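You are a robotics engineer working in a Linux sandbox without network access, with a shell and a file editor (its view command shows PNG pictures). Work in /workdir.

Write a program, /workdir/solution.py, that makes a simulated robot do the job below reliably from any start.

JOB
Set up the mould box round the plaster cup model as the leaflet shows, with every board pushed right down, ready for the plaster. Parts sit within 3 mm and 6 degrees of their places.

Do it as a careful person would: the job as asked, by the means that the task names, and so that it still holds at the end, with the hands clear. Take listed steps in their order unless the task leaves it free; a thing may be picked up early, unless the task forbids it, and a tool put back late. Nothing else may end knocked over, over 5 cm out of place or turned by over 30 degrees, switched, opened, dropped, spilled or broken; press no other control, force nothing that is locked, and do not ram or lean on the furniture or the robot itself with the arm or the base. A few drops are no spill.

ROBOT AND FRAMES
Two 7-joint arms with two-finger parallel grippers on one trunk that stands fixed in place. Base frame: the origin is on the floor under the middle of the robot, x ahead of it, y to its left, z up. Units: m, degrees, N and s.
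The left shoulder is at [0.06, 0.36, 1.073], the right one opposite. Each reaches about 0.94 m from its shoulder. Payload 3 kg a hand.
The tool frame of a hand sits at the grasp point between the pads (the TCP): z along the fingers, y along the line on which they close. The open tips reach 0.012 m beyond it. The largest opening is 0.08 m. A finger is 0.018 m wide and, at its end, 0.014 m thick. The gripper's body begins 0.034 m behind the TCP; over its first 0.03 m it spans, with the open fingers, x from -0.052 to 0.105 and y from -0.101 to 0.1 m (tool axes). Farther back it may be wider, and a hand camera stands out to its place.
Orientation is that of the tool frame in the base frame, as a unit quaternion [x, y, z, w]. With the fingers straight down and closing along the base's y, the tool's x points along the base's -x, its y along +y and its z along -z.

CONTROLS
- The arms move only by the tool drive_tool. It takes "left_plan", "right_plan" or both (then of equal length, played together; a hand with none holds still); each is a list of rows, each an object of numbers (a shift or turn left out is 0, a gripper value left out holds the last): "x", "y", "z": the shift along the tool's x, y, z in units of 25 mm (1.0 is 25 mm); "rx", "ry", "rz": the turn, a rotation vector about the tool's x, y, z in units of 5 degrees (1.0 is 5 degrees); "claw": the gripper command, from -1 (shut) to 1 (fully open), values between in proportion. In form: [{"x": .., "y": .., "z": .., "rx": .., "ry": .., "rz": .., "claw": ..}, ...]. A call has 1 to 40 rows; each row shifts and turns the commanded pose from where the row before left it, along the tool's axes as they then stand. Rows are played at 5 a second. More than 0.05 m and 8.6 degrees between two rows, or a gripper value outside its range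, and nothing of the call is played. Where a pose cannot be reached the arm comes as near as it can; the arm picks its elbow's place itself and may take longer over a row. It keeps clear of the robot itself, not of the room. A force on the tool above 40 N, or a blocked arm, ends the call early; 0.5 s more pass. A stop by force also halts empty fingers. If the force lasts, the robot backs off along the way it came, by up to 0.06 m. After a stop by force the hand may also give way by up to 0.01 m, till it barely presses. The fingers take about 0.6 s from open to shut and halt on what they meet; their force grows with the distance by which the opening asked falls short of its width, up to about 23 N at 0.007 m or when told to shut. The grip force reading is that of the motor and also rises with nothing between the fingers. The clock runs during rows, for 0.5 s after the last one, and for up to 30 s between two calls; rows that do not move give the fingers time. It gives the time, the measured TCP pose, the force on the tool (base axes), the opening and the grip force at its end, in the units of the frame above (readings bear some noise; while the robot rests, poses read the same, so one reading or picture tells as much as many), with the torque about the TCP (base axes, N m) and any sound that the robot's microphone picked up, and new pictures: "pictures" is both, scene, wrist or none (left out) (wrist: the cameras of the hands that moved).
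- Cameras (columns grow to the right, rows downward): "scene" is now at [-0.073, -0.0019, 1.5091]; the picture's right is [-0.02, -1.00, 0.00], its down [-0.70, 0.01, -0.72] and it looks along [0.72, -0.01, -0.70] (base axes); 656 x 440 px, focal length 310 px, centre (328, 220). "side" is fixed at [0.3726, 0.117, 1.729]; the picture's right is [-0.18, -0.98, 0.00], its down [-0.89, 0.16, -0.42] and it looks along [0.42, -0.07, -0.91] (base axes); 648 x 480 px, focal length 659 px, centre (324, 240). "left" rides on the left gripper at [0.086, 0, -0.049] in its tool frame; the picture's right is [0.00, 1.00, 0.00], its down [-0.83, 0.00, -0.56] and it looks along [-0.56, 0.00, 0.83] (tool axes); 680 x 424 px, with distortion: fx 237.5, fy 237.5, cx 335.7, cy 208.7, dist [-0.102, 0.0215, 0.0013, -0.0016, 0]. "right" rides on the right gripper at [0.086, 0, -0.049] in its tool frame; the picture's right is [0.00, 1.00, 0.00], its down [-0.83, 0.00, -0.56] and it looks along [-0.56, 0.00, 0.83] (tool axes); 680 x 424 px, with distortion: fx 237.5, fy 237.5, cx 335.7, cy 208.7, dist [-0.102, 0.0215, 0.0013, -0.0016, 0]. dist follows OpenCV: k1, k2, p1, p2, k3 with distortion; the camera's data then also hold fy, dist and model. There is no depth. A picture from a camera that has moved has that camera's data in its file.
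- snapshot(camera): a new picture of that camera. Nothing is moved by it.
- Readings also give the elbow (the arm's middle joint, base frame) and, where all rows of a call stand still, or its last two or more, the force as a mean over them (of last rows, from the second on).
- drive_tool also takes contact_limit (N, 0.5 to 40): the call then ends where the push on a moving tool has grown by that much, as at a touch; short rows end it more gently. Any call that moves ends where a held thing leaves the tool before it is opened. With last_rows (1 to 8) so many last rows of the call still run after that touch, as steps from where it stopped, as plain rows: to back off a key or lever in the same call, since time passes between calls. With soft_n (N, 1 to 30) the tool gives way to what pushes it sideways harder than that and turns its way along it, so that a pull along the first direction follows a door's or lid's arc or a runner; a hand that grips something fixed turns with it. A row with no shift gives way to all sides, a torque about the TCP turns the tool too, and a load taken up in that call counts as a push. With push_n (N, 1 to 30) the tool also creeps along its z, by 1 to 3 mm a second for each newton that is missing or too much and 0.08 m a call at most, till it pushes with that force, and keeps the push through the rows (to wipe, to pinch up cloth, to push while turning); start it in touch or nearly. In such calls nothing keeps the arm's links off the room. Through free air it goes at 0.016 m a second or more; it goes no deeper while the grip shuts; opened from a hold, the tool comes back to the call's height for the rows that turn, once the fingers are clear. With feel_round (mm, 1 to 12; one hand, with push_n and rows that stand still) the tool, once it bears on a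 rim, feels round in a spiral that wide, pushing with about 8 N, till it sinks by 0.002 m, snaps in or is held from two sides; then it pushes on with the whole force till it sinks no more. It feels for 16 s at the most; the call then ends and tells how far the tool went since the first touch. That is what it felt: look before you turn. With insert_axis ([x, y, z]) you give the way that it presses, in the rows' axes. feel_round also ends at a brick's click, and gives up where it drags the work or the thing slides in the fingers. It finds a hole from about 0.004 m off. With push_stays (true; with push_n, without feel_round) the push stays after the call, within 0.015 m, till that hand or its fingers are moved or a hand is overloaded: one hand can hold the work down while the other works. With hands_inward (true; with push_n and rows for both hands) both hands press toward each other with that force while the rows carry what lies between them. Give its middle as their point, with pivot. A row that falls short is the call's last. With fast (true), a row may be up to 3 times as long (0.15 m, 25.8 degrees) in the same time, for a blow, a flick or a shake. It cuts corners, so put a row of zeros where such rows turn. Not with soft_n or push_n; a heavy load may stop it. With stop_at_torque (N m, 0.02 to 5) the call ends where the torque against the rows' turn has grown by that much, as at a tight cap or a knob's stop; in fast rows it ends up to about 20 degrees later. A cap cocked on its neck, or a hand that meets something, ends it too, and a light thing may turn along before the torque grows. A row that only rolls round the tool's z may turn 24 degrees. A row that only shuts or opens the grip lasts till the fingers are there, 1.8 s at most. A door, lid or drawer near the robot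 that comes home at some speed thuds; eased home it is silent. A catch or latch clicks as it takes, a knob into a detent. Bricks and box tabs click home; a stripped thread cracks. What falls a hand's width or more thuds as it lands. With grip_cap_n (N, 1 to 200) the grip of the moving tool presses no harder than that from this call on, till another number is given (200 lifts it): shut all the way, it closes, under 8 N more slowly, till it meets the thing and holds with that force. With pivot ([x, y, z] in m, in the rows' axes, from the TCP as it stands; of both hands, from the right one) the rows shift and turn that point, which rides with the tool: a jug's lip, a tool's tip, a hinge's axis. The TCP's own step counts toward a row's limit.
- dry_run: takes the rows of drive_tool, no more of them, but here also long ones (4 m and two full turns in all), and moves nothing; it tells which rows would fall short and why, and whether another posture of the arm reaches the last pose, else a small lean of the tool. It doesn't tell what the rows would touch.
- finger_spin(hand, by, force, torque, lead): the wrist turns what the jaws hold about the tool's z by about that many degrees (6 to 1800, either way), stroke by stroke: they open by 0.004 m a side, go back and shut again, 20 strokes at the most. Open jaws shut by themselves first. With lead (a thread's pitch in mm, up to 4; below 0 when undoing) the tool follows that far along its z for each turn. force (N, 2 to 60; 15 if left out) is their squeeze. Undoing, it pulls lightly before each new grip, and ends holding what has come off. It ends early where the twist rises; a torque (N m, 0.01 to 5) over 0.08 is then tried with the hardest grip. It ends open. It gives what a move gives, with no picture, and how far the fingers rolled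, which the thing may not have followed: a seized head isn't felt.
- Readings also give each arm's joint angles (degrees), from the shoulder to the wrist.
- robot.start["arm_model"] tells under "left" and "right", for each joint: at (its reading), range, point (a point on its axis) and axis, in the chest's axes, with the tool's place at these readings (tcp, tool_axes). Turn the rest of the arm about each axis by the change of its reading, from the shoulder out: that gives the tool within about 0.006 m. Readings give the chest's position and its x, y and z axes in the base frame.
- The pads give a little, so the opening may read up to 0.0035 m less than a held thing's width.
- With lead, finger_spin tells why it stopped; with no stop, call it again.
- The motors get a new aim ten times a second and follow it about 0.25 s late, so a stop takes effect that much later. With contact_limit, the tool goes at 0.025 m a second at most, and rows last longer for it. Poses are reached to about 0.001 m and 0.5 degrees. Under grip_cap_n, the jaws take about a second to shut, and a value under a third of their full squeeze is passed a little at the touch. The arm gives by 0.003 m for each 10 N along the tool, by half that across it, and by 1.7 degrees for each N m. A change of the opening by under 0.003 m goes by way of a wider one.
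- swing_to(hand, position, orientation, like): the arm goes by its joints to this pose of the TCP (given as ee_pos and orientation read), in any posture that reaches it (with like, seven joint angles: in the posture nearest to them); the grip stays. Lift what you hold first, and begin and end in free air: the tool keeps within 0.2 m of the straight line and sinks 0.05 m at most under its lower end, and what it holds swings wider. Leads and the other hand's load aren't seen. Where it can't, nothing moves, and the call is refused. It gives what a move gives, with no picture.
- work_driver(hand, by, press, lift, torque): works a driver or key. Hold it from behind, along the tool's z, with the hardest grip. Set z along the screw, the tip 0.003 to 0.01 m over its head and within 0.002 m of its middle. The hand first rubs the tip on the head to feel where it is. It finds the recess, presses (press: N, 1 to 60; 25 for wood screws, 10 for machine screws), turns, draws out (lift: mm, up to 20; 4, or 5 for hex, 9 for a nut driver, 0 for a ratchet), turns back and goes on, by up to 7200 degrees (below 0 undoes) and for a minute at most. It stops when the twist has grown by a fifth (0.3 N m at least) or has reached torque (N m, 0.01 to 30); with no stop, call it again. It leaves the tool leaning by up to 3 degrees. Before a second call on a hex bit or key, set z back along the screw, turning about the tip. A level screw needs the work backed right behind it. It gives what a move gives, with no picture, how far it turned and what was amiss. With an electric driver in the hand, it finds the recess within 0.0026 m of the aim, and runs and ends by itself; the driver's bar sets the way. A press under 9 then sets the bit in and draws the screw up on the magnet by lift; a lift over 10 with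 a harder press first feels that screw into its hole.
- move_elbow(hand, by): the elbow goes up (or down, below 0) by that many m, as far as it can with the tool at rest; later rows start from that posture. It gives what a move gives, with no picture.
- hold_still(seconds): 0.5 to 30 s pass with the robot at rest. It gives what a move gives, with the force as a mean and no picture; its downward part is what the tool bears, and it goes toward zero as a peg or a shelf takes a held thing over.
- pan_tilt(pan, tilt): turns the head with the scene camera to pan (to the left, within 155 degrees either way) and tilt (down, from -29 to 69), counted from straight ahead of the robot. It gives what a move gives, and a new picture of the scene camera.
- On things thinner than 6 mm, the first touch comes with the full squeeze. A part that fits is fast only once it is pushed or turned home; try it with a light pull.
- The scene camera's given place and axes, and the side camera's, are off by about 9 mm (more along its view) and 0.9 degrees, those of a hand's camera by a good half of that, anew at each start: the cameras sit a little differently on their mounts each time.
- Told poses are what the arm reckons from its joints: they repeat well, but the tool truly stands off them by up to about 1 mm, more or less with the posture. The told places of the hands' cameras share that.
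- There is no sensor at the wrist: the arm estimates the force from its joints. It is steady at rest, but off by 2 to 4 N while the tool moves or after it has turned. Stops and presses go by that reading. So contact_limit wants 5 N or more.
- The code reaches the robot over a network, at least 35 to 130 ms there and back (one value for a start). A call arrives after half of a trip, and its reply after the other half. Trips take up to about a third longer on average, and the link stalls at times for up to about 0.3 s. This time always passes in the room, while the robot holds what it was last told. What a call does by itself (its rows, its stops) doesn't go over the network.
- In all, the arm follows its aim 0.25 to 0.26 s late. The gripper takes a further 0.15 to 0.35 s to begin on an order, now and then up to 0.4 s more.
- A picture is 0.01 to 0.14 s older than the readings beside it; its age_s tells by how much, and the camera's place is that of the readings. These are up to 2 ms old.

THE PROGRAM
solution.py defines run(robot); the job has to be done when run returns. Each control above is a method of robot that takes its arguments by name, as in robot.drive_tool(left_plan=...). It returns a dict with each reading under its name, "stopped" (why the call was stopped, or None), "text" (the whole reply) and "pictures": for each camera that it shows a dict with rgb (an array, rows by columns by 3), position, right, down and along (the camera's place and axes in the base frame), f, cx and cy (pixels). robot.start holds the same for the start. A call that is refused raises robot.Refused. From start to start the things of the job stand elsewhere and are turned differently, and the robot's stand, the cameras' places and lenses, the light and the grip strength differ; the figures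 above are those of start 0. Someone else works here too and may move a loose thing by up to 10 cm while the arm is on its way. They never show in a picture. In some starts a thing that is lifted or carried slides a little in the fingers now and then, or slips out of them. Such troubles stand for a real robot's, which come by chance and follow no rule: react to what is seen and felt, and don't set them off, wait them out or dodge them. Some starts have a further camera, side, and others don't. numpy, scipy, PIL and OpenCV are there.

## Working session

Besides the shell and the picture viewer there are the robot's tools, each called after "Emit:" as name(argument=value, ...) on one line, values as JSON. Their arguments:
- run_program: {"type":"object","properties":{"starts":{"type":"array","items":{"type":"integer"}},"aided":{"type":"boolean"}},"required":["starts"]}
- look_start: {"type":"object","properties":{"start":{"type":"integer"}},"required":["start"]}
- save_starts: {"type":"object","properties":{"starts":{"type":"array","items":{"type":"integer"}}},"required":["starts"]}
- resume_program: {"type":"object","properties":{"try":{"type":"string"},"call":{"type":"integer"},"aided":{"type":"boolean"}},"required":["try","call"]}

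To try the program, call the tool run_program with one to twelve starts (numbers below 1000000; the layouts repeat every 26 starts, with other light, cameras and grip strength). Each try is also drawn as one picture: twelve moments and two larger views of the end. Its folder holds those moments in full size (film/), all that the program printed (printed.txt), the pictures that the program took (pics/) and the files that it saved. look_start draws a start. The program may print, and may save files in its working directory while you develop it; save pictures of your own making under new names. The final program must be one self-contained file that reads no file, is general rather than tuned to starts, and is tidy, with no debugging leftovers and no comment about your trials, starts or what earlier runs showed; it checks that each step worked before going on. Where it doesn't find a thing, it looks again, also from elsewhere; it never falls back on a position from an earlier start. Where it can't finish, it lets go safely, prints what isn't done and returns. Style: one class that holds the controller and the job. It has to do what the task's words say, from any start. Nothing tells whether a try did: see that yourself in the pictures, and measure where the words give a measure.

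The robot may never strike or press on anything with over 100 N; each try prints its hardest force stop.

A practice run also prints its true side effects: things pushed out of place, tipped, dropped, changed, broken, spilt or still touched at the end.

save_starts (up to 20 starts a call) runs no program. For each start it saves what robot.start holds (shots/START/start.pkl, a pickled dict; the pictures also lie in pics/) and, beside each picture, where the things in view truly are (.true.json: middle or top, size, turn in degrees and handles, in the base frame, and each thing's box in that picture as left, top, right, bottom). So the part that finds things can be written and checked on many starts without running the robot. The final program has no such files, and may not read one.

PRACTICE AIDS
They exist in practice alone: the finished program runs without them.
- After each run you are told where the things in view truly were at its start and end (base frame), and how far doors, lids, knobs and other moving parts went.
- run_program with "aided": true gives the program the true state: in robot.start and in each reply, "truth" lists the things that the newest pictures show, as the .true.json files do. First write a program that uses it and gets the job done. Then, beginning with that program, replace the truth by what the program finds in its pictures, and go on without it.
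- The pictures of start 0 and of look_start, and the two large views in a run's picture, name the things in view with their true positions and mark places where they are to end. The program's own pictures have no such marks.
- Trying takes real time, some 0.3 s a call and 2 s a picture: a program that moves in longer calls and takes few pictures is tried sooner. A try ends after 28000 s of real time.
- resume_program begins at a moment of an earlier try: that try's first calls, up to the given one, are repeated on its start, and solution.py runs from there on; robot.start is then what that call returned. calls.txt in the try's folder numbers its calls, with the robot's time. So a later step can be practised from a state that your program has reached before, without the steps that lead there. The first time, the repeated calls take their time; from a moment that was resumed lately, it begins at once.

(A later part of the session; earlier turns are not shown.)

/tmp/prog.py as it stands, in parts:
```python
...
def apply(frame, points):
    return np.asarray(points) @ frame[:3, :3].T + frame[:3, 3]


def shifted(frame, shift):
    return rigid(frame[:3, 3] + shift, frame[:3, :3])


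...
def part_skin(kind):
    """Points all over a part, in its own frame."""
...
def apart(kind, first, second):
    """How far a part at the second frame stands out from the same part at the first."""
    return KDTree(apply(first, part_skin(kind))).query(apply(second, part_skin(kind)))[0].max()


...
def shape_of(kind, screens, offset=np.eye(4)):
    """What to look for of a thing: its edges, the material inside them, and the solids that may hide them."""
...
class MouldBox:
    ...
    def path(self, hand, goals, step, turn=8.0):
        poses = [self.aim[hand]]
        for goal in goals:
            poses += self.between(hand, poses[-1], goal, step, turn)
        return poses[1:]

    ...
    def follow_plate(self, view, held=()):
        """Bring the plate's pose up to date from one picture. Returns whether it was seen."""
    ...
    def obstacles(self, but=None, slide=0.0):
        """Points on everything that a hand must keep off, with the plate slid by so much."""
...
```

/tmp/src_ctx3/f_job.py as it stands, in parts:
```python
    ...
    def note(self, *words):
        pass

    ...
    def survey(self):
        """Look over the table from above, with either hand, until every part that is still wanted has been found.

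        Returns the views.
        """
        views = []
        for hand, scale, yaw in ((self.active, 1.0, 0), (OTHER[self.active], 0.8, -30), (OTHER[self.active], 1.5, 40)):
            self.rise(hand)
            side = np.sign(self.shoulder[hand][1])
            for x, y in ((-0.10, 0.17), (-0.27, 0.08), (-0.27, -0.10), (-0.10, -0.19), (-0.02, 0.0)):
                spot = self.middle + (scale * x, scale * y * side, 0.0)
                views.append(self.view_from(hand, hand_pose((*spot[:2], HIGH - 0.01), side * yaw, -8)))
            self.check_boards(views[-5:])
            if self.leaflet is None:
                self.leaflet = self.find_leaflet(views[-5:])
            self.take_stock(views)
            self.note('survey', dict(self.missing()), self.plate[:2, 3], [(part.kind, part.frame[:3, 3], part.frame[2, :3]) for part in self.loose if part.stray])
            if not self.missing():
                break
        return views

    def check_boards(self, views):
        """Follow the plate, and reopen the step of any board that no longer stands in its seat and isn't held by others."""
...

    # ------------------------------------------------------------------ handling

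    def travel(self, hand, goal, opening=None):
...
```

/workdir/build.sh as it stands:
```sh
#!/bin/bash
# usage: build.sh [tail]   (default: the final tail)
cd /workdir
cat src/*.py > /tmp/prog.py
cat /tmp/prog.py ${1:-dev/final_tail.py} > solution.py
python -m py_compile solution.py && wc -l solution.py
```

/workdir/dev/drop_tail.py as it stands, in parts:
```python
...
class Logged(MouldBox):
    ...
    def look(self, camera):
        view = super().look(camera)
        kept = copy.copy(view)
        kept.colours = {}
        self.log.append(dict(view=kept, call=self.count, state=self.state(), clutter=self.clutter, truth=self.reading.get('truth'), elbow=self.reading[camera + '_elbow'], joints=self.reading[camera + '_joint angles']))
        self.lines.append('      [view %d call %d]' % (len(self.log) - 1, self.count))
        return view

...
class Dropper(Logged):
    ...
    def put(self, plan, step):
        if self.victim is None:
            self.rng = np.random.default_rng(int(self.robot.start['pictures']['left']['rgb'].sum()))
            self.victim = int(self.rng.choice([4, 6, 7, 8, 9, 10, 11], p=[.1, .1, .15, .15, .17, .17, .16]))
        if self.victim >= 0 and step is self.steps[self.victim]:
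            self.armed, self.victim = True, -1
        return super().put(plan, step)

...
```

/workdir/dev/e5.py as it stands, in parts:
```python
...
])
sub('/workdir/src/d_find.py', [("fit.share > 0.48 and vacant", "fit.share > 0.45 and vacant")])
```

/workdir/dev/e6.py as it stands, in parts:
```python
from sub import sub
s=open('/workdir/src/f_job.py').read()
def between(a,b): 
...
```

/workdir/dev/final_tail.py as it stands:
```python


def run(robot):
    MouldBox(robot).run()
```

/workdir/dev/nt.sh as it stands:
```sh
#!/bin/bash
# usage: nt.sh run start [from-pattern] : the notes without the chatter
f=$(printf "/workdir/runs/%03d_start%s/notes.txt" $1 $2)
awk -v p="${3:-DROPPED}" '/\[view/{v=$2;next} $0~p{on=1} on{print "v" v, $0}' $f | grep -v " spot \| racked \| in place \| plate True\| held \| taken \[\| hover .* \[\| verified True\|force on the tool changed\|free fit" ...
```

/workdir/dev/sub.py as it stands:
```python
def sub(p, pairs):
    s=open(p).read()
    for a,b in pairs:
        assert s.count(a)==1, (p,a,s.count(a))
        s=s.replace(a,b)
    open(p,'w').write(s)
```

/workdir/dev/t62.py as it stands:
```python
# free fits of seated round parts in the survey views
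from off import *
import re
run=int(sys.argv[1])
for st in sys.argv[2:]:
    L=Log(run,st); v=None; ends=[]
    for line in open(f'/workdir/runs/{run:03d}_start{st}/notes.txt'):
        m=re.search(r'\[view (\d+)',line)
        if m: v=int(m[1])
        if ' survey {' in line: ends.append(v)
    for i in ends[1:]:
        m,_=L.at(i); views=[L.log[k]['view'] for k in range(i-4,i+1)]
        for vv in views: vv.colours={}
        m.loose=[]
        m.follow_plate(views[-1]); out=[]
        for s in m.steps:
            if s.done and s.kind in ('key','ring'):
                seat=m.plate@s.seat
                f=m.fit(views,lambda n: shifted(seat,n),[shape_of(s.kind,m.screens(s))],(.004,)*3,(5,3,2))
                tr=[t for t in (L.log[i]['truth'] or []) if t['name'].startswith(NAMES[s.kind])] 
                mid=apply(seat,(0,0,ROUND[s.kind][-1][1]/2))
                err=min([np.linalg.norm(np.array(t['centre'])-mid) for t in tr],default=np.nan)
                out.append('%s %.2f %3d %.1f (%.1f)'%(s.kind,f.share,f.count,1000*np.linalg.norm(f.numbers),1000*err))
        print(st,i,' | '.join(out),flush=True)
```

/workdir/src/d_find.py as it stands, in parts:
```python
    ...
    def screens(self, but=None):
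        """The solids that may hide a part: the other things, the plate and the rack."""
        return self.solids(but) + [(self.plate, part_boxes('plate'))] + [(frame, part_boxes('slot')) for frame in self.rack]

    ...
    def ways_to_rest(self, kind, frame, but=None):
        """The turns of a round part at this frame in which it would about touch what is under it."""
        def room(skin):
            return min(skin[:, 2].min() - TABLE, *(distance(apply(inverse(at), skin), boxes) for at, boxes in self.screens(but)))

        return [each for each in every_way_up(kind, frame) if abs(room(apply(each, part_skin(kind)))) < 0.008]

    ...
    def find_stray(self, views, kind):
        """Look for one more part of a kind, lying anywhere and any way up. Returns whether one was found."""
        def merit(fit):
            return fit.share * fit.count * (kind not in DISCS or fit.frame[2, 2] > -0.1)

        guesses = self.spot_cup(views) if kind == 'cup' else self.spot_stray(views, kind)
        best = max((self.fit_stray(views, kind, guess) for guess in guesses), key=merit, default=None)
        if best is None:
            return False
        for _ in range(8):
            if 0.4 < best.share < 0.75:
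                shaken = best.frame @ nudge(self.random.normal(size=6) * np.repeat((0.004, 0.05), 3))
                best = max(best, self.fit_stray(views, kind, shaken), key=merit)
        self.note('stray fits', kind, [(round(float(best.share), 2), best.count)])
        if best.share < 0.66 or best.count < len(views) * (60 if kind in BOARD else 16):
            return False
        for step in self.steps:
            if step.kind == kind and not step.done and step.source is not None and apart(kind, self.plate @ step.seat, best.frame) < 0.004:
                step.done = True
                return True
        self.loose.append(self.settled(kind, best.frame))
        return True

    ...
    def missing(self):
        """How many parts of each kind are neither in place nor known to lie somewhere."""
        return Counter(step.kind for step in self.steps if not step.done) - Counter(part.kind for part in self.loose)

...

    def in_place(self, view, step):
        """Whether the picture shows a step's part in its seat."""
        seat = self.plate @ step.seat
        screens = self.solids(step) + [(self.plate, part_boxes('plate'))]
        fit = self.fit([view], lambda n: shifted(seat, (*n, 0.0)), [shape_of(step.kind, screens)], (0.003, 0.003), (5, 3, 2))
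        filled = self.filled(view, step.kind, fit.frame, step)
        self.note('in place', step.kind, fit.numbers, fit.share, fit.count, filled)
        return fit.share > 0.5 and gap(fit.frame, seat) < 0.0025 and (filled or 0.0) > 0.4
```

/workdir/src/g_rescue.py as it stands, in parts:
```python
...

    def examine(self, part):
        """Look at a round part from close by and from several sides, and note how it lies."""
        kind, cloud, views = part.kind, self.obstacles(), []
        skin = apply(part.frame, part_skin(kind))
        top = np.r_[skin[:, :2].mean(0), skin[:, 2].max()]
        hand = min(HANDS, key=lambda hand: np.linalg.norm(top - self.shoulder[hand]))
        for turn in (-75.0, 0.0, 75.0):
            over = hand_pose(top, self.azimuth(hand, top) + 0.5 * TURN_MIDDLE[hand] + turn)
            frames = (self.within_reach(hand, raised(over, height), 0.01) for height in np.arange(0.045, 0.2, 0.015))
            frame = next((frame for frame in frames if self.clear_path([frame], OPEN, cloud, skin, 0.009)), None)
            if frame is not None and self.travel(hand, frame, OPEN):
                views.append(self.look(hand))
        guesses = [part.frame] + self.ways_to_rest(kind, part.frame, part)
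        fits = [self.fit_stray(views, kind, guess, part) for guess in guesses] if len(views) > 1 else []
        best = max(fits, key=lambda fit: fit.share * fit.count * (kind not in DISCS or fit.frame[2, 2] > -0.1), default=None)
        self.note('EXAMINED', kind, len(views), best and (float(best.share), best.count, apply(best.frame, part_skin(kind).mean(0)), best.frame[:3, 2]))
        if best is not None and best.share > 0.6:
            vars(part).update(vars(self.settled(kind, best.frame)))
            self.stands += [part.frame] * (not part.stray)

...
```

```bash
cd /workdir/dev; sed -i "s/print(st,i,' | '.join(out),flush=True)/print(st,i,sum(s.done for s in m.steps),' | '.join(out),flush=True)/" t62.py; ls ../runs | grep "^013" | tr '\n' ' '; timeout 570 python3 t62.py 13 140 141 142 143 144 145 146 147 2>&1 | tail -60
```

```text
013_start140 013_start141 013_start142 013_start143 013_start144 013_start145 013_start146 013_start147 013_start148 013_start149 013_start150 013_start151 140 114 10 key 0.96 112 1.0 (0.5) | key 0.99 119 1.7 (0.6) | key 0.96  54 2.2 (1.0) | key 0.98  54 1.5 (1.8) | ring 0.98 132 1.2 (0.9)
141 24 0 
141 90 8 key 1.00  73 1.0 (0.9) | key 1.00 123 1.1 (1.4) | key 1.00 134 0.7 (0.4) | key 1.00 137 1.0 (1.6) | ring 0.95 127 0.7 (0.6)
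141 96 8 key 1.00  73 0.8 (0.9) | key 0.99 124 0.9 (1.4) | key 0.99 136 0.2 (0.5) | key 1.00 138 1.1 (1.6) | ring 0.92 125 0.4 (0.7)
141 110 9 key 1.00  73 0.5 (0.3) | key 0.96 121 0.8 (0.6) | key 0.87  48 0.9 (0.6) | key 1.00  59 0.7 (0.9) | ring 0.91 124 0.3 (0.5)
141 116 9 key 1.00  73 0.6 (0.3) | key 1.00 125 0.7 (0.8) | key 0.98  51 1.2 (0.5) | key 1.00  57 1.0 (0.9) | ring 0.94 128 0.2 (0.6)
141 125 9 key 1.00  94 0.7 (1.0) | key 0.99 122 1.1 (1.3) | key 0.95  63 0.4 (0.6) | key 0.94  64 0.9 (1.7) | ring 0.87 117 1.1 (0.4)
141 134 9 key 1.00  93 0.6 (0.6) | key 0.98 121 1.0 (0.8) | key 0.95  60 1.3 (0.6) | key 0.89  57 1.2 (1.2) | ring 0.87 116 1.1 (0.3)
141 143 9 key 1.00  92 0.7 (1.2) | key 0.98 120 1.1 (1.3) | key 1.00  55 3.3 (0.9) | key 0.89  55 2.5 (1.8) | ring 0.87 116 1.1 (0.7)
142 71 7 key 0.99 106 0.7 (1.8) | key 0.98 108 1.3 (1.4) | key 1.00 135 1.2 (1.1) | key 0.99 133 0.9 (0.6) | ring 0.96 138 1.3 (0.6)
142 77 7 key 0.97  97 1.4 (1.8) | key 0.97 108 0.8 (1.1) | key 1.00 135 1.4 (1.3) | key 0.99 134 1.0 (1.0) | ring 0.97 141 1.0 (0.7)
142 82 7 key 0.98 125 0.7 (1.7) | key 1.00 119 1.6 (1.8) | key 1.00 135 0.8 (0.9) | key 0.98 134 0.9 (0.6) | ring 0.93 123 1.6 (0.8)
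142 87 7 key 0.95 105 0.8 (1.7) | key 0.98 104 1.3 (1.9) | key 1.00 137 0.9 (1.1) | key 1.00 118 1.4 (0.8) | ring 0.90 114 0.9 (1.0)
142 93 7 key 0.98  98 1.8 (2.0) | key 0.99 109 1.4 (1.2) | key 1.00 133 1.6 (1.5) | key 0.98 131 1.2 (1.1) | ring 0.94 134 1.4 (1.0)
142 99 7 key 0.98  98 1.5 (2.0) | key 0.99 108 1.3 (1.2) | key 1.00 133 1.5 (1.7) | key 0.99 134 1.1 (1.3) | ring 0.93 133 1.3 (1.1)
142 105 7 key 0.96 102 0.9 (1.6) | key 0.99 107 1.6 (1.2) | key 0.97 131 1.3 (1.3) | key 0.99 133 1.1 (1.1) | ring 0.91 132 1.1 (0.8)
142 111 7 key 0.97 108 1.1 (1.6) | key 0.95 105 1.5 (1.3) | key 0.99 134 0.9 (1.1) | key 0.98 134 0.6 (1.0) | ring 0.90 131 0.8 (0.7)
142 117 7 key 0.98 101 1.0 (1.7) | key 0.99 107 1.6 (1.3) | key 1.00 135 1.2 (1.3) | key 0.98 131 1.2 (1.0) | ring 0.90 129 1.4 (0.8)
142 123 7 key 0.96  99 1.5 (2.2) | key 0.96 105 1.4 (1.5) | key 1.00 135 1.1 (1.7) | key 0.97 133 0.6 (1.1) | ring 0.90 130 1.1 (1.1)
142 129 7 key 0.96 102 1.0 (1.4) | key 0.96 105 1.6 (1.1) | key 1.00 134 1.4 (1.3) | key 0.96 129 1.2 (1.4) | ring 0.90 130 1.3 (0.9)
142 135 7 key 0.99 102 1.4 (1.9) | key 0.96 104 1.3 (1.2) | key 1.00 132 1.6 (1.5) | key 0.99 133 1.3 (1.3) | ring 0.90 128 1.6 (1.0)
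142 140 7 key 0.99 104 1.1 (1.8) | key 0.97 105 1.2 (1.1) | key 1.00 135 1.3 (1.5) | key 0.96 131 1.0 (1.3) | ring 0.92 134 1.1 (1.0)
142 145 7 key 0.98 104 1.1 (1.7) | key 0.97 107 1.2 (1.2) | key 1.00 135 1.2 (1.4) | key 0.98 134 0.8 (1.2) | ring 0.90 132 1.1 (0.9)
143 64 6 key 1.00  97 1.2 (0.6) | key 0.96  92 0.6 (0.8) | key 0.98 136 1.2 (1.7) | key 0.99 139 1.3 (1.4)
143 70 6 key 1.00 132 0.7 (0.5) | key 1.00 101 0.5 (0.8) | key 1.00 131 1.7 (1.6) | key 0.99  78 1.3 (0.9)
143 75 6 key 0.95  95 0.3 (0.7) | key 1.00 117 0.6 (0.6) | key 0.98 135 0.5 (1.4) | key 1.00 139 0.7 (0.9)
143 80 6 key 0.95  89 0.8 (0.6) | key 0.98  80 0.9 (0.6) | key 1.00 141 1.0 (1.5) | key 0.99 138 1.2 (0.9)
143 96 7 key 1.00 113 0.4 (1.0) | key 0.98 120 1.2 (0.9) | key 1.00 135 0.7 (0.7) | key 1.00 136 1.0 (1.0) | ring 0.96 129 0.5 (0.6)
143 101 7 key 1.00  99 0.8 (0.7) | key 0.99 134 0.9 (1.5) | key 0.98 129 1.2 (0.7) | key 1.00 133 1.1 (1.2) | ring 0.99 132 1.6 (1.1)
143 106 7 key 0.95  98 1.3 (1.4) | key 1.00  83 1.0 (0.9) | key 1.00 108 0.8 (0.7) | key 0.99 122 0.7 (0.5) | ring 0.93 110 1.0 (0.6)
144 74 7 key 1.00 110 1.5 (1.1) | key 0.97 116 0.9 (0.7) | key 1.00 135 1.8 (1.9) | key 1.00 134 1.4 (1.5) | ring 1.00 134 1.6 (0.6)
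144 80 7 key 0.55  96 3.3 (0.8) | key 0.99 110 1.0 (1.5) | key 1.00 134 1.6 (2.0) | key 0.99 136 1.6 (2.3) | ring 0.91 116 1.6 (1.3)
144 86 7 key 1.00 115 1.0 (1.3) | key 0.96 115 0.8 (0.7) | key 1.00 136 1.2 (1.7) | key 0.99 136 0.6 (1.2) | ring 1.00 133 0.8 (0.8)
144 91 7 key 1.00  97 1.2 (1.1) | key 1.00 132 0.9 (1.4) | key 1.00 136 0.9 (1.4) | key 1.00 136 0.9 (1.9) | ring 0.89 118 2.3 (1.4)
144 97 7 key 0.96  98 0.8 (0.7) | key 1.00 111 0.9 (1.1) | key 0.99 133 1.1 (1.8) | key 1.00 140 1.0 (1.9) | ring 0.97 124 1.4 (1.0)
144 103 7 key 0.96  95 1.1 (0.9) | key 1.00 108 1.5 (1.3) | key 1.00 132 2.1 (1.9) | key 0.99 136 1.8 (2.1) | ring 0.98 122 2.4 (1.3)
144 108 7 key 1.00 124 0.8 (1.1) | key 1.00 121 1.1 (0.6) | key 1.00 135 1.5 (1.6) | key 0.99 134 1.3 (1.2) | ring 0.91 120 1.4 (0.6)
144 113 7 key 0.98  96 1.1 (1.3) | key 0.97  95 1.0 (0.7) | key 1.00 137 0.9 (1.9) | key 1.00 143 0.7 (1.4) | ring 0.99 118 0.9 (0.8)
144 125 8 key 0.96  92 1.5 (1.1) | key 1.00 109 1.1 (1.0) | key 0.95 127 0.9 (1.1) | key 1.00 139 0.7 (1.5) | ring 0.92 115 1.1 (1.1)
144 130 8 key 1.00 123 1.4 (1.3) | key 1.00 119 1.2 (0.6) | key 1.00 135 1.3 (1.8) | key 0.99 134 0.9 (1.1) | ring 0.98 129 0.9 (0.6)
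144 135 8 key 0.99  95 1.7 (1.3) | key 0.99  95 1.2 (0.7) | key 1.00 136 0.9 (1.6) | key 1.00 143 0.6 (1.1) | ring 0.96 112 1.4 (0.8)
145 88 9 key 1.00 105 0.8 (1.0) | key 0.99 123 1.2 (0.3) | key 0.94  66 0.4 (1.7) | key 1.00  72 1.2 (1.4) | ring 0.96 130 0.3 (0.9)
145 94 9 key 1.00 103 0.7 (0.7) | key 1.00 118 1.0 (0.7) | key 1.00  69 0.8 (0.8) | key 0.92  71 0.6 (0.8) | ring 0.98 133 0.6 (0.8)
145 99 9 key 1.00 104 0.7 (0.5) | key 1.00 119 0.9 (0.7) | key 1.00  69 1.2 (1.4) | key 0.97  73 0.7 (1.5) | ring 0.98 130 1.1 (1.5)
145 104 9 key 0.98 102 0.7 (0.5) | key 1.00 120 1.0 (0.5) | key 1.00  69 0.6 (1.0) | key 0.96  72 0.6 (1.0) | ring 0.99 133 0.6 (1.0)
145 109 9 key 0.96 100 1.1 (0.9) | key 1.00 119 0.9 (0.3) | key 1.00  69 1.0 (1.5) | key 1.00  74 0.7 (1.1) | ring 0.93 124 0.9 (1.0)
145 114 9 key 1.00 105 0.8 (1.1) | key 0.98 119 0.6 (0.2) | key 0.96  66 0.3 (1.6) | key 1.00  72 1.0 (1.3) | ring 0.96 130 0.5 (0.8)
145 119 9 key 1.00 107 0.9 (1.3) | key 1.00 125 1.2 (0.3) | key 0.82  90 1.3 (1.8) | key 1.00  71 1.6 (1.3) | ring 0.96 129 0.4 (0.8)
145 124 9 key 0.99 110 0.5 (1.0) | key 0.99 120 1.0 (0.7) | key 0.96  67 1.0 (1.2) | key 1.00  70 1.8 (1.0) | ring 0.97 131 0.5 (0.6)
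145 130 8 key 0.97 101 0.5 (0.3) | key 1.00 120 1.2 (1.1) | key 1.00  69 0.4 (0.8) | key 1.00  76 0.7 (1.3) | ring 0.93 125 1.0 (1.3)
145 135 8 key 0.95  99 0.4 (0.4) | key 1.00 119 1.1 (0.9) | key 1.00  69 0.6 (0.9) | key 0.97  74 0.6 (1.1) | ring 0.95 127 1.1 (1.1)
145 140 8 key 1.00 103 0.7 (0.7) | key 1.00 120 1.1 (0.6) | key 1.00  70 0.4 (1.1) | key 0.99  75 0.6 (1.0) | ring 0.92 124 0.6 (0.9)
145 145 8 key 0.98 127 0.6 (1.3) | key 1.00 127 1.0 (0.3) | key 0.92  76 0.6 (1.6) | key 0.95  81 0.7 (0.9) | ring 0.97 129 0.6 (0.4)
145 150 8 key 0.94  93 0.4 (1.1) | key 0.97 113 1.2 (0.2) | key 0.99  71 0.5 (1.4) | key 1.00  68 1.4 (1.0) | ring 0.91 111 0.8 (0.5)
145 155 8 key 0.97 101 0.5 (0.8) | key 0.99 119 1.0 (0.7) | key 1.00  69 0.6 (1.1) | key 1.00  76 0.6 (1.1) | ring 0.95 126 0.8 (0.9)
145 160 8 key 0.98 127 0.5 (1.4) | key 1.00 127 0.8 (0.3) | key 0.84 106 1.2 (1.8) | key 0.87  75 1.2 (1.2) | ring 0.97 128 1.2 (0.7)
145 165 8 key 0.99 100 0.3 (0.8) | key 0.99 116 1.2 (0.4) | key 0.96  71 0.4 (1.3) | key 0.94  65 1.4 (1.1) | ring 0.96 116 0.7 (0.8)
146 69 6 key 1.00  94 0.9 (1.4) | key 0.95  90 0.4 (0.6) | key 0.98 139 0.9 (1.8) | key 1.00 139 0.7 (0.5)
147 112 11 key 1.00 101 2.1 (0.6) | key 1.00 109 1.2 (0.7) | key 1.00  39 2.3 (0.8) | key 1.00  55 1.2 (1.0) | ring 0.95 127 1.3 (1.1)
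147 120 11 key 1.00 103 1.9 (1.0) | key 1.00 110 1.2 (0.6) | key 1.00  40 1.9 (0.2) | key 1.00  54 1.1 (0.6) | ring 0.96 128 1.4 (1.3)
```

```bash
cd /workdir && cat > /tmp/ed3.py <<'EOF'
import sys
sys.path.insert(0, '/workdir/dev')
from sub import sub
sub('/workdir/src/g_rescue.py', [
('''    def examine(self, part):
        """Look at a round part from close by and from several sides, and note how it lies."""
        kind, cloud, views = part.kind, self.obstacles(), []
        skin = apply(part.frame, part_skin(kind))
''', '''    def close_views(self, kind, at):
        """Pictures of a round part at this frame, from close by and from several sides."""
        cloud, skin, views = self.obstacles(), apply(at, part_skin(kind)), []
'''),
('''                views.append(self.look(hand))
        guesses = [part.frame] + self.ways_to_rest(kind, part.frame, part)
''', '''                views.append(self.look(hand))
        return views

    def examine(self, part):
        """Look closely at a round part, and note how it lies."""
        kind, views = part.kind, self.close_views(part.kind, part.frame)
        guesses = [part.frame] + self.ways_to_rest(kind, part.frame, part)
'''),
])
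sub('/workdir/src/f_job.py', [
('''            if not self.missing():
                break
        return views
''', '''            if not self.missing():
                self.check_small_parts(views[-5:])
                break
        return views
'''),
('''    # ------------------------------------------------------------------ handling
''', '''    def check_small_parts(self, views):
        """While the box is still open, reopen the step of a key or of the ring that has been knocked out of its seat."""
        if any(part.stray for part in self.loose) or any(step.done and step.kind == 'dark' for step in self.steps):
            return
        for step in self.steps:
            if step.done and step.kind in ('key', 'ring') and not self.still_seated(views, step):
                close = self.close_views(step.kind, self.plate @ step.seat)
                if len(close) > 1 and self.follow_plate(close[-1]) and not self.still_seated(close, step):
                    step.done = step.checked = False
                    self.loose.append(Record(kind=step.kind, frame=self.plate @ step.seat, stray=True))

    # ------------------------------------------------------------------ handling
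'''),
])
sub('/workdir/src/d_find.py', [
("apart(kind, self.plate @ step.seat, best.frame) < 0.004", "apart(kind, self.plate @ step.seat, best.frame) < 0.003"),
('''    def in_place(self, view, step):
''', '''    def still_seated(self, views, step):
        """Whether views from several sides agree that a round part is in its seat, in height too."""
        seat = self.plate @ step.seat
        fit = self.fit(views, lambda n: shifted(seat, n), [shape_of(step.kind, self.screens(step))], (0.004,) * 3, (5, 3, 2))
        self.note('still seated', step.kind, len(views), fit.numbers, fit.share)
        return fit.share > 0.5 and np.linalg.norm(fit.numbers) < 0.0023

    def in_place(self, view, step):
'''),
])
EOF
python3 /tmp/ed3.py; cat dev/mkresume.py; cat dev/drop_tail.py | tail -45 | head -8
```

```text
# usage: mkresume.py run start view [max_attempts] -> builds solution.py that goes on from that view with a survey; prints the call
from off import *
import base64, zlib
run, s, i = sys.argv[1], sys.argv[2], int(sys.argv[3]); most = int(sys.argv[4]) if len(sys.argv) > 4 else 99
L = Log(run, s); m, _ = L.at(i)
if m.backdrop is None: upgrade(L, m)
m.loose = [p for p in m.loose if not (p.kind == 'key' and getattr(p, 'stray', False))]
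for p in m.loose: p.stray = getattr(p, 'stray', False)
if not os.environ.get('KEEP'): m.load = None
state = {k: v for k, v in vars(m).items() if k not in ('robot', 'reading', 'table_map', 'random', 'count', 'armed', 'dropped')}
start = {k: v for k, v in L.start.items() if k not in ('truth',)}
start['pictures'] = {c: {k: v for k, v in p.items() if k != 'rgb'} for c, p in start['pictures'].items()}
blob = base64.b64encode(zlib.compress(pickle.dumps((start, state)))).decode()
extra = open(os.environ['EXTRA']).read() if os.environ.get('EXTRA') else ''
tail = open('tail.py').read() + f'''

class Resumed(Logged):
    tried = 0

    def get_ready(self):
        self.survey()

    def attempt(self, step):
        self.tried += 1
        if self.tried > {most}:
            raise Stuck('enough')
        return super().attempt(step)
{extra}


def run(robot):
    import base64, zlib
    start, state = pickle.loads(zlib.decompress(base64.b64decode("{blob}")))
    job = Resumed(Record(start=start))
    vars(job).update(state)
    job.robot = robot
    job.reading.update(robot.start)
    job.table_map = job.grid(job.middle, MAP_HALF, MAP_CELL, TABLE)
    logged_run(job, start)
'''
open('/tmp/resume_tail.py', 'w').write(tail)
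os.system('/workdir/build.sh /tmp/resume_tail.py')
print('call', L.log[i]['call'])

def run(robot):
    logged_run(Logged(robot), robot.start)


class Dropper(Logged):
    """Practice only: opens the fingers once, early in the carry of one part."""
    armed = False
```

```bash
cd /workdir/dev && python3 mkresume.py 20 172 107 2
```

```text
2203 solution.py
call 438
```

Emit:
resume_program(try="020_start172", call=438, aided=true)

```text
start 172: the program ran to its end; ended at 973 s after 128 calls; force stops 0; side effects: none; picture: runs/021_start172/film.png
truly, at the start (base frame, m): casting plate middle [0.822, 0.095, 0.769], turned -83.0 degrees; mould key middle [0.851, 0.266, 0.748], turned -103.0 degrees; mould key middle [0.748, 0.236, 0.748], turned -77.0 degrees; mould key middle [0.851, 0.226, 0.748], turned -83.0 degrees; mould key middle [0.915, 0.251, 0.748], turned -96.0 degrees; pouring collar middle [0.609, 0.241, 0.746], turned -88.0 degrees; plaster cup model middle [0.649, 0.095, 0.766], turned -63.0 degrees; foot ring middle [0.623, 0.027, 0.745], turned -87.0 degrees; pale cottle board middle [0.69, -0.088, 0.788], turned 0.0 degrees; dark cottle board middle [0.69, -0.125, 0.788], turned 0.0 degrees; pale cottle board middle [0.69, -0.162, 0.788], turned 0.0 degrees; dark cottle board middle [0.69, -0.199, 0.788], turned 0.0 degrees; bridge bar middle [0.69, -0.051, 0.763], turned 0.0 degrees; colour pot middle [0.715, 0.392, 0.75], turned -84.0 degrees; brown mailer right inner wall middle [0.697, 0.484, 0.741], turned to 0.0 degrees (shut 90.0, open 0.0); board rack middle [0.69, -0.125, 0.751], turned -90.0 degrees
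truly, at the end (base frame, m): casting plate middle [0.775, 0.107, 0.769], turned -81.0 degrees; mould key middle [0.806, 0.15, 0.772], turned -124.0 degrees; mould key middle [0.818, 0.076, 0.772], turned -37.0 degrees; mould key middle [0.744, 0.065, 0.772], turned -15.0 degrees; mould key middle [0.733, 0.138, 0.772], turned -157.0 degrees; pouring collar middle [0.776, 0.107, 0.77], turned -42.0 degrees; plaster cup model middle [0.776, 0.107, 0.802], turned -41.0 degrees; foot ring middle [0.623, 0.027, 0.745], turned -87.0 degrees; pale cottle board middle [0.69, -0.088, 0.788], turned 0.0 degrees; dark cottle board middle [0.69, -0.125, 0.788], turned 0.0 degrees; pale cottle board middle [0.69, -0.162, 0.788], turned 0.0 degrees; dark cottle board middle [0.69, -0.199, 0.788], turned 0.0 degrees; bridge bar middle [0.69, -0.051, 0.763], turned 0.0 degrees; brown mailer right front ear middle [0.615, 0.547, 0.741], turned to -0.0 degrees (shut 90.0, open 0.0); colour pot middle [0.715, 0.392, 0.75], turned -84.0 degrees; brown mailer right inner wall middle [0.697, 0.484, 0.741], turned to 0.0 degrees (shut 90.0, open 0.0)
truly, parts that move: brown mailer right inner wall turns from 90 (shut) to 0 (open) degrees: 0 at the start, 0 to 0 on the way, 0 at the end; brown mailer right front ear turns from 90 (shut) to 0 (open) degrees: -0 at the start, -0 to -0 on the way, -0 at the end
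Not finished: enough. Not in place: foot ring, pale board, pale board, dark board, dark board, bridge bar
```

```bash
cd /workdir/dev && ./nt.sh 21 172 survey | grep -v "elbow\|PUSH\|grasp" | head -30; sed -n '/class Dropper/,$p' drop_tail.py | grep -n "choice"; sed -i 's/self.rng.choice(\[4, 6, 7, 8, 9, 10, 11\], p=\[.1, .1, .15, .15, .17, .17, .16\])/self.rng.choice([7, 8, 9, 10, 11])/' drop_tail.py; cd ..; ./build.sh dev/drop_tail.py
```

```text
v4 11 757.3 survey {} [0.775 0.106] []
v4 11 757.3 still seated key 5 [-0.000 -0.000 -0.000] 0.992
v4 11 757.3 still seated key 5 [-0.000 -0.000 -0. ] 1.000
v4 11 757.3 still seated key 5 [-0. 0.000 -0.000] 1.000
v4 11 757.3 still seated key 5 [-0.002 0.000 0.003] 0.862
v7 21 783.4 still seated key 3 [-0.002 0.000 0.003] 0.611
v10 31 799.5 EXAMINED cup 3 (0.746, 215, ([0.720, 0.254, 0.764]), ([-0.006, 0.014, 0.999]))
v13 41 825.2 EXAMINED key 3 (1.0, 144, ([0.729, 0.138, 0.775]), ([-0.391, 0.138, 0.909]))
v13 45 834.5 RESCUE key ('left', 0.185, 0.031, ([-0.000, 0.000, 0.015]), ([ 0.610, -0.174, -0.772]))
v15 50 843.2 inspected 1.000 90 [ 0.000 -0.000 -0.000 0.038 0.022 0.007] 0.001
v15 53 848.6 approached [-0.000 -0.000 -0.000] [-0.029 -0.172 -0.076 ]
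v15 54 849.8 shut 0.017 [-1.6 1.1 -0.8]
v15 55 853.1 lifted 0.017 [ 0.9 -1.2 -0.3]
v15 55 853.1 onward (False, ([0.601, 0.115, 0.79 ]))
v15 61 866.4 set down [-0.000 -0.000 -0.000]
v20 76 885.1 survey {} [0.775 0.106] []
v20 76 885.1 still seated key 5 [-0.000 -0.000 -0. ] 1.000
v20 76 885.1 still seated key 5 [-0.000 -0.000 0.000] 1.000
v20 76 885.1 still seated key 5 [-0.000 0.000 -0.000] 0.985
v23 86 911.1 EXAMINED key 3 (1.0, 144, ([0.600, 0.116, 0.747]), ([-0.015, -0.011, 0.999]))
v23 86 911.1 STEP key ('left', 0.000, ([-0. , 0. , 0.014]), 7.016e-15)
v29 106 941.3 STEP cup ('left', 0.000, ([-0. , 0. , 0.02]), 7.016e-15)
26:            self.victim = int(self.rng.choice([4, 6, 7, 8, 9, 10, 11], p=[.1, .1, .15, .15, .17, .17, .16]))
2220 solution.py
```

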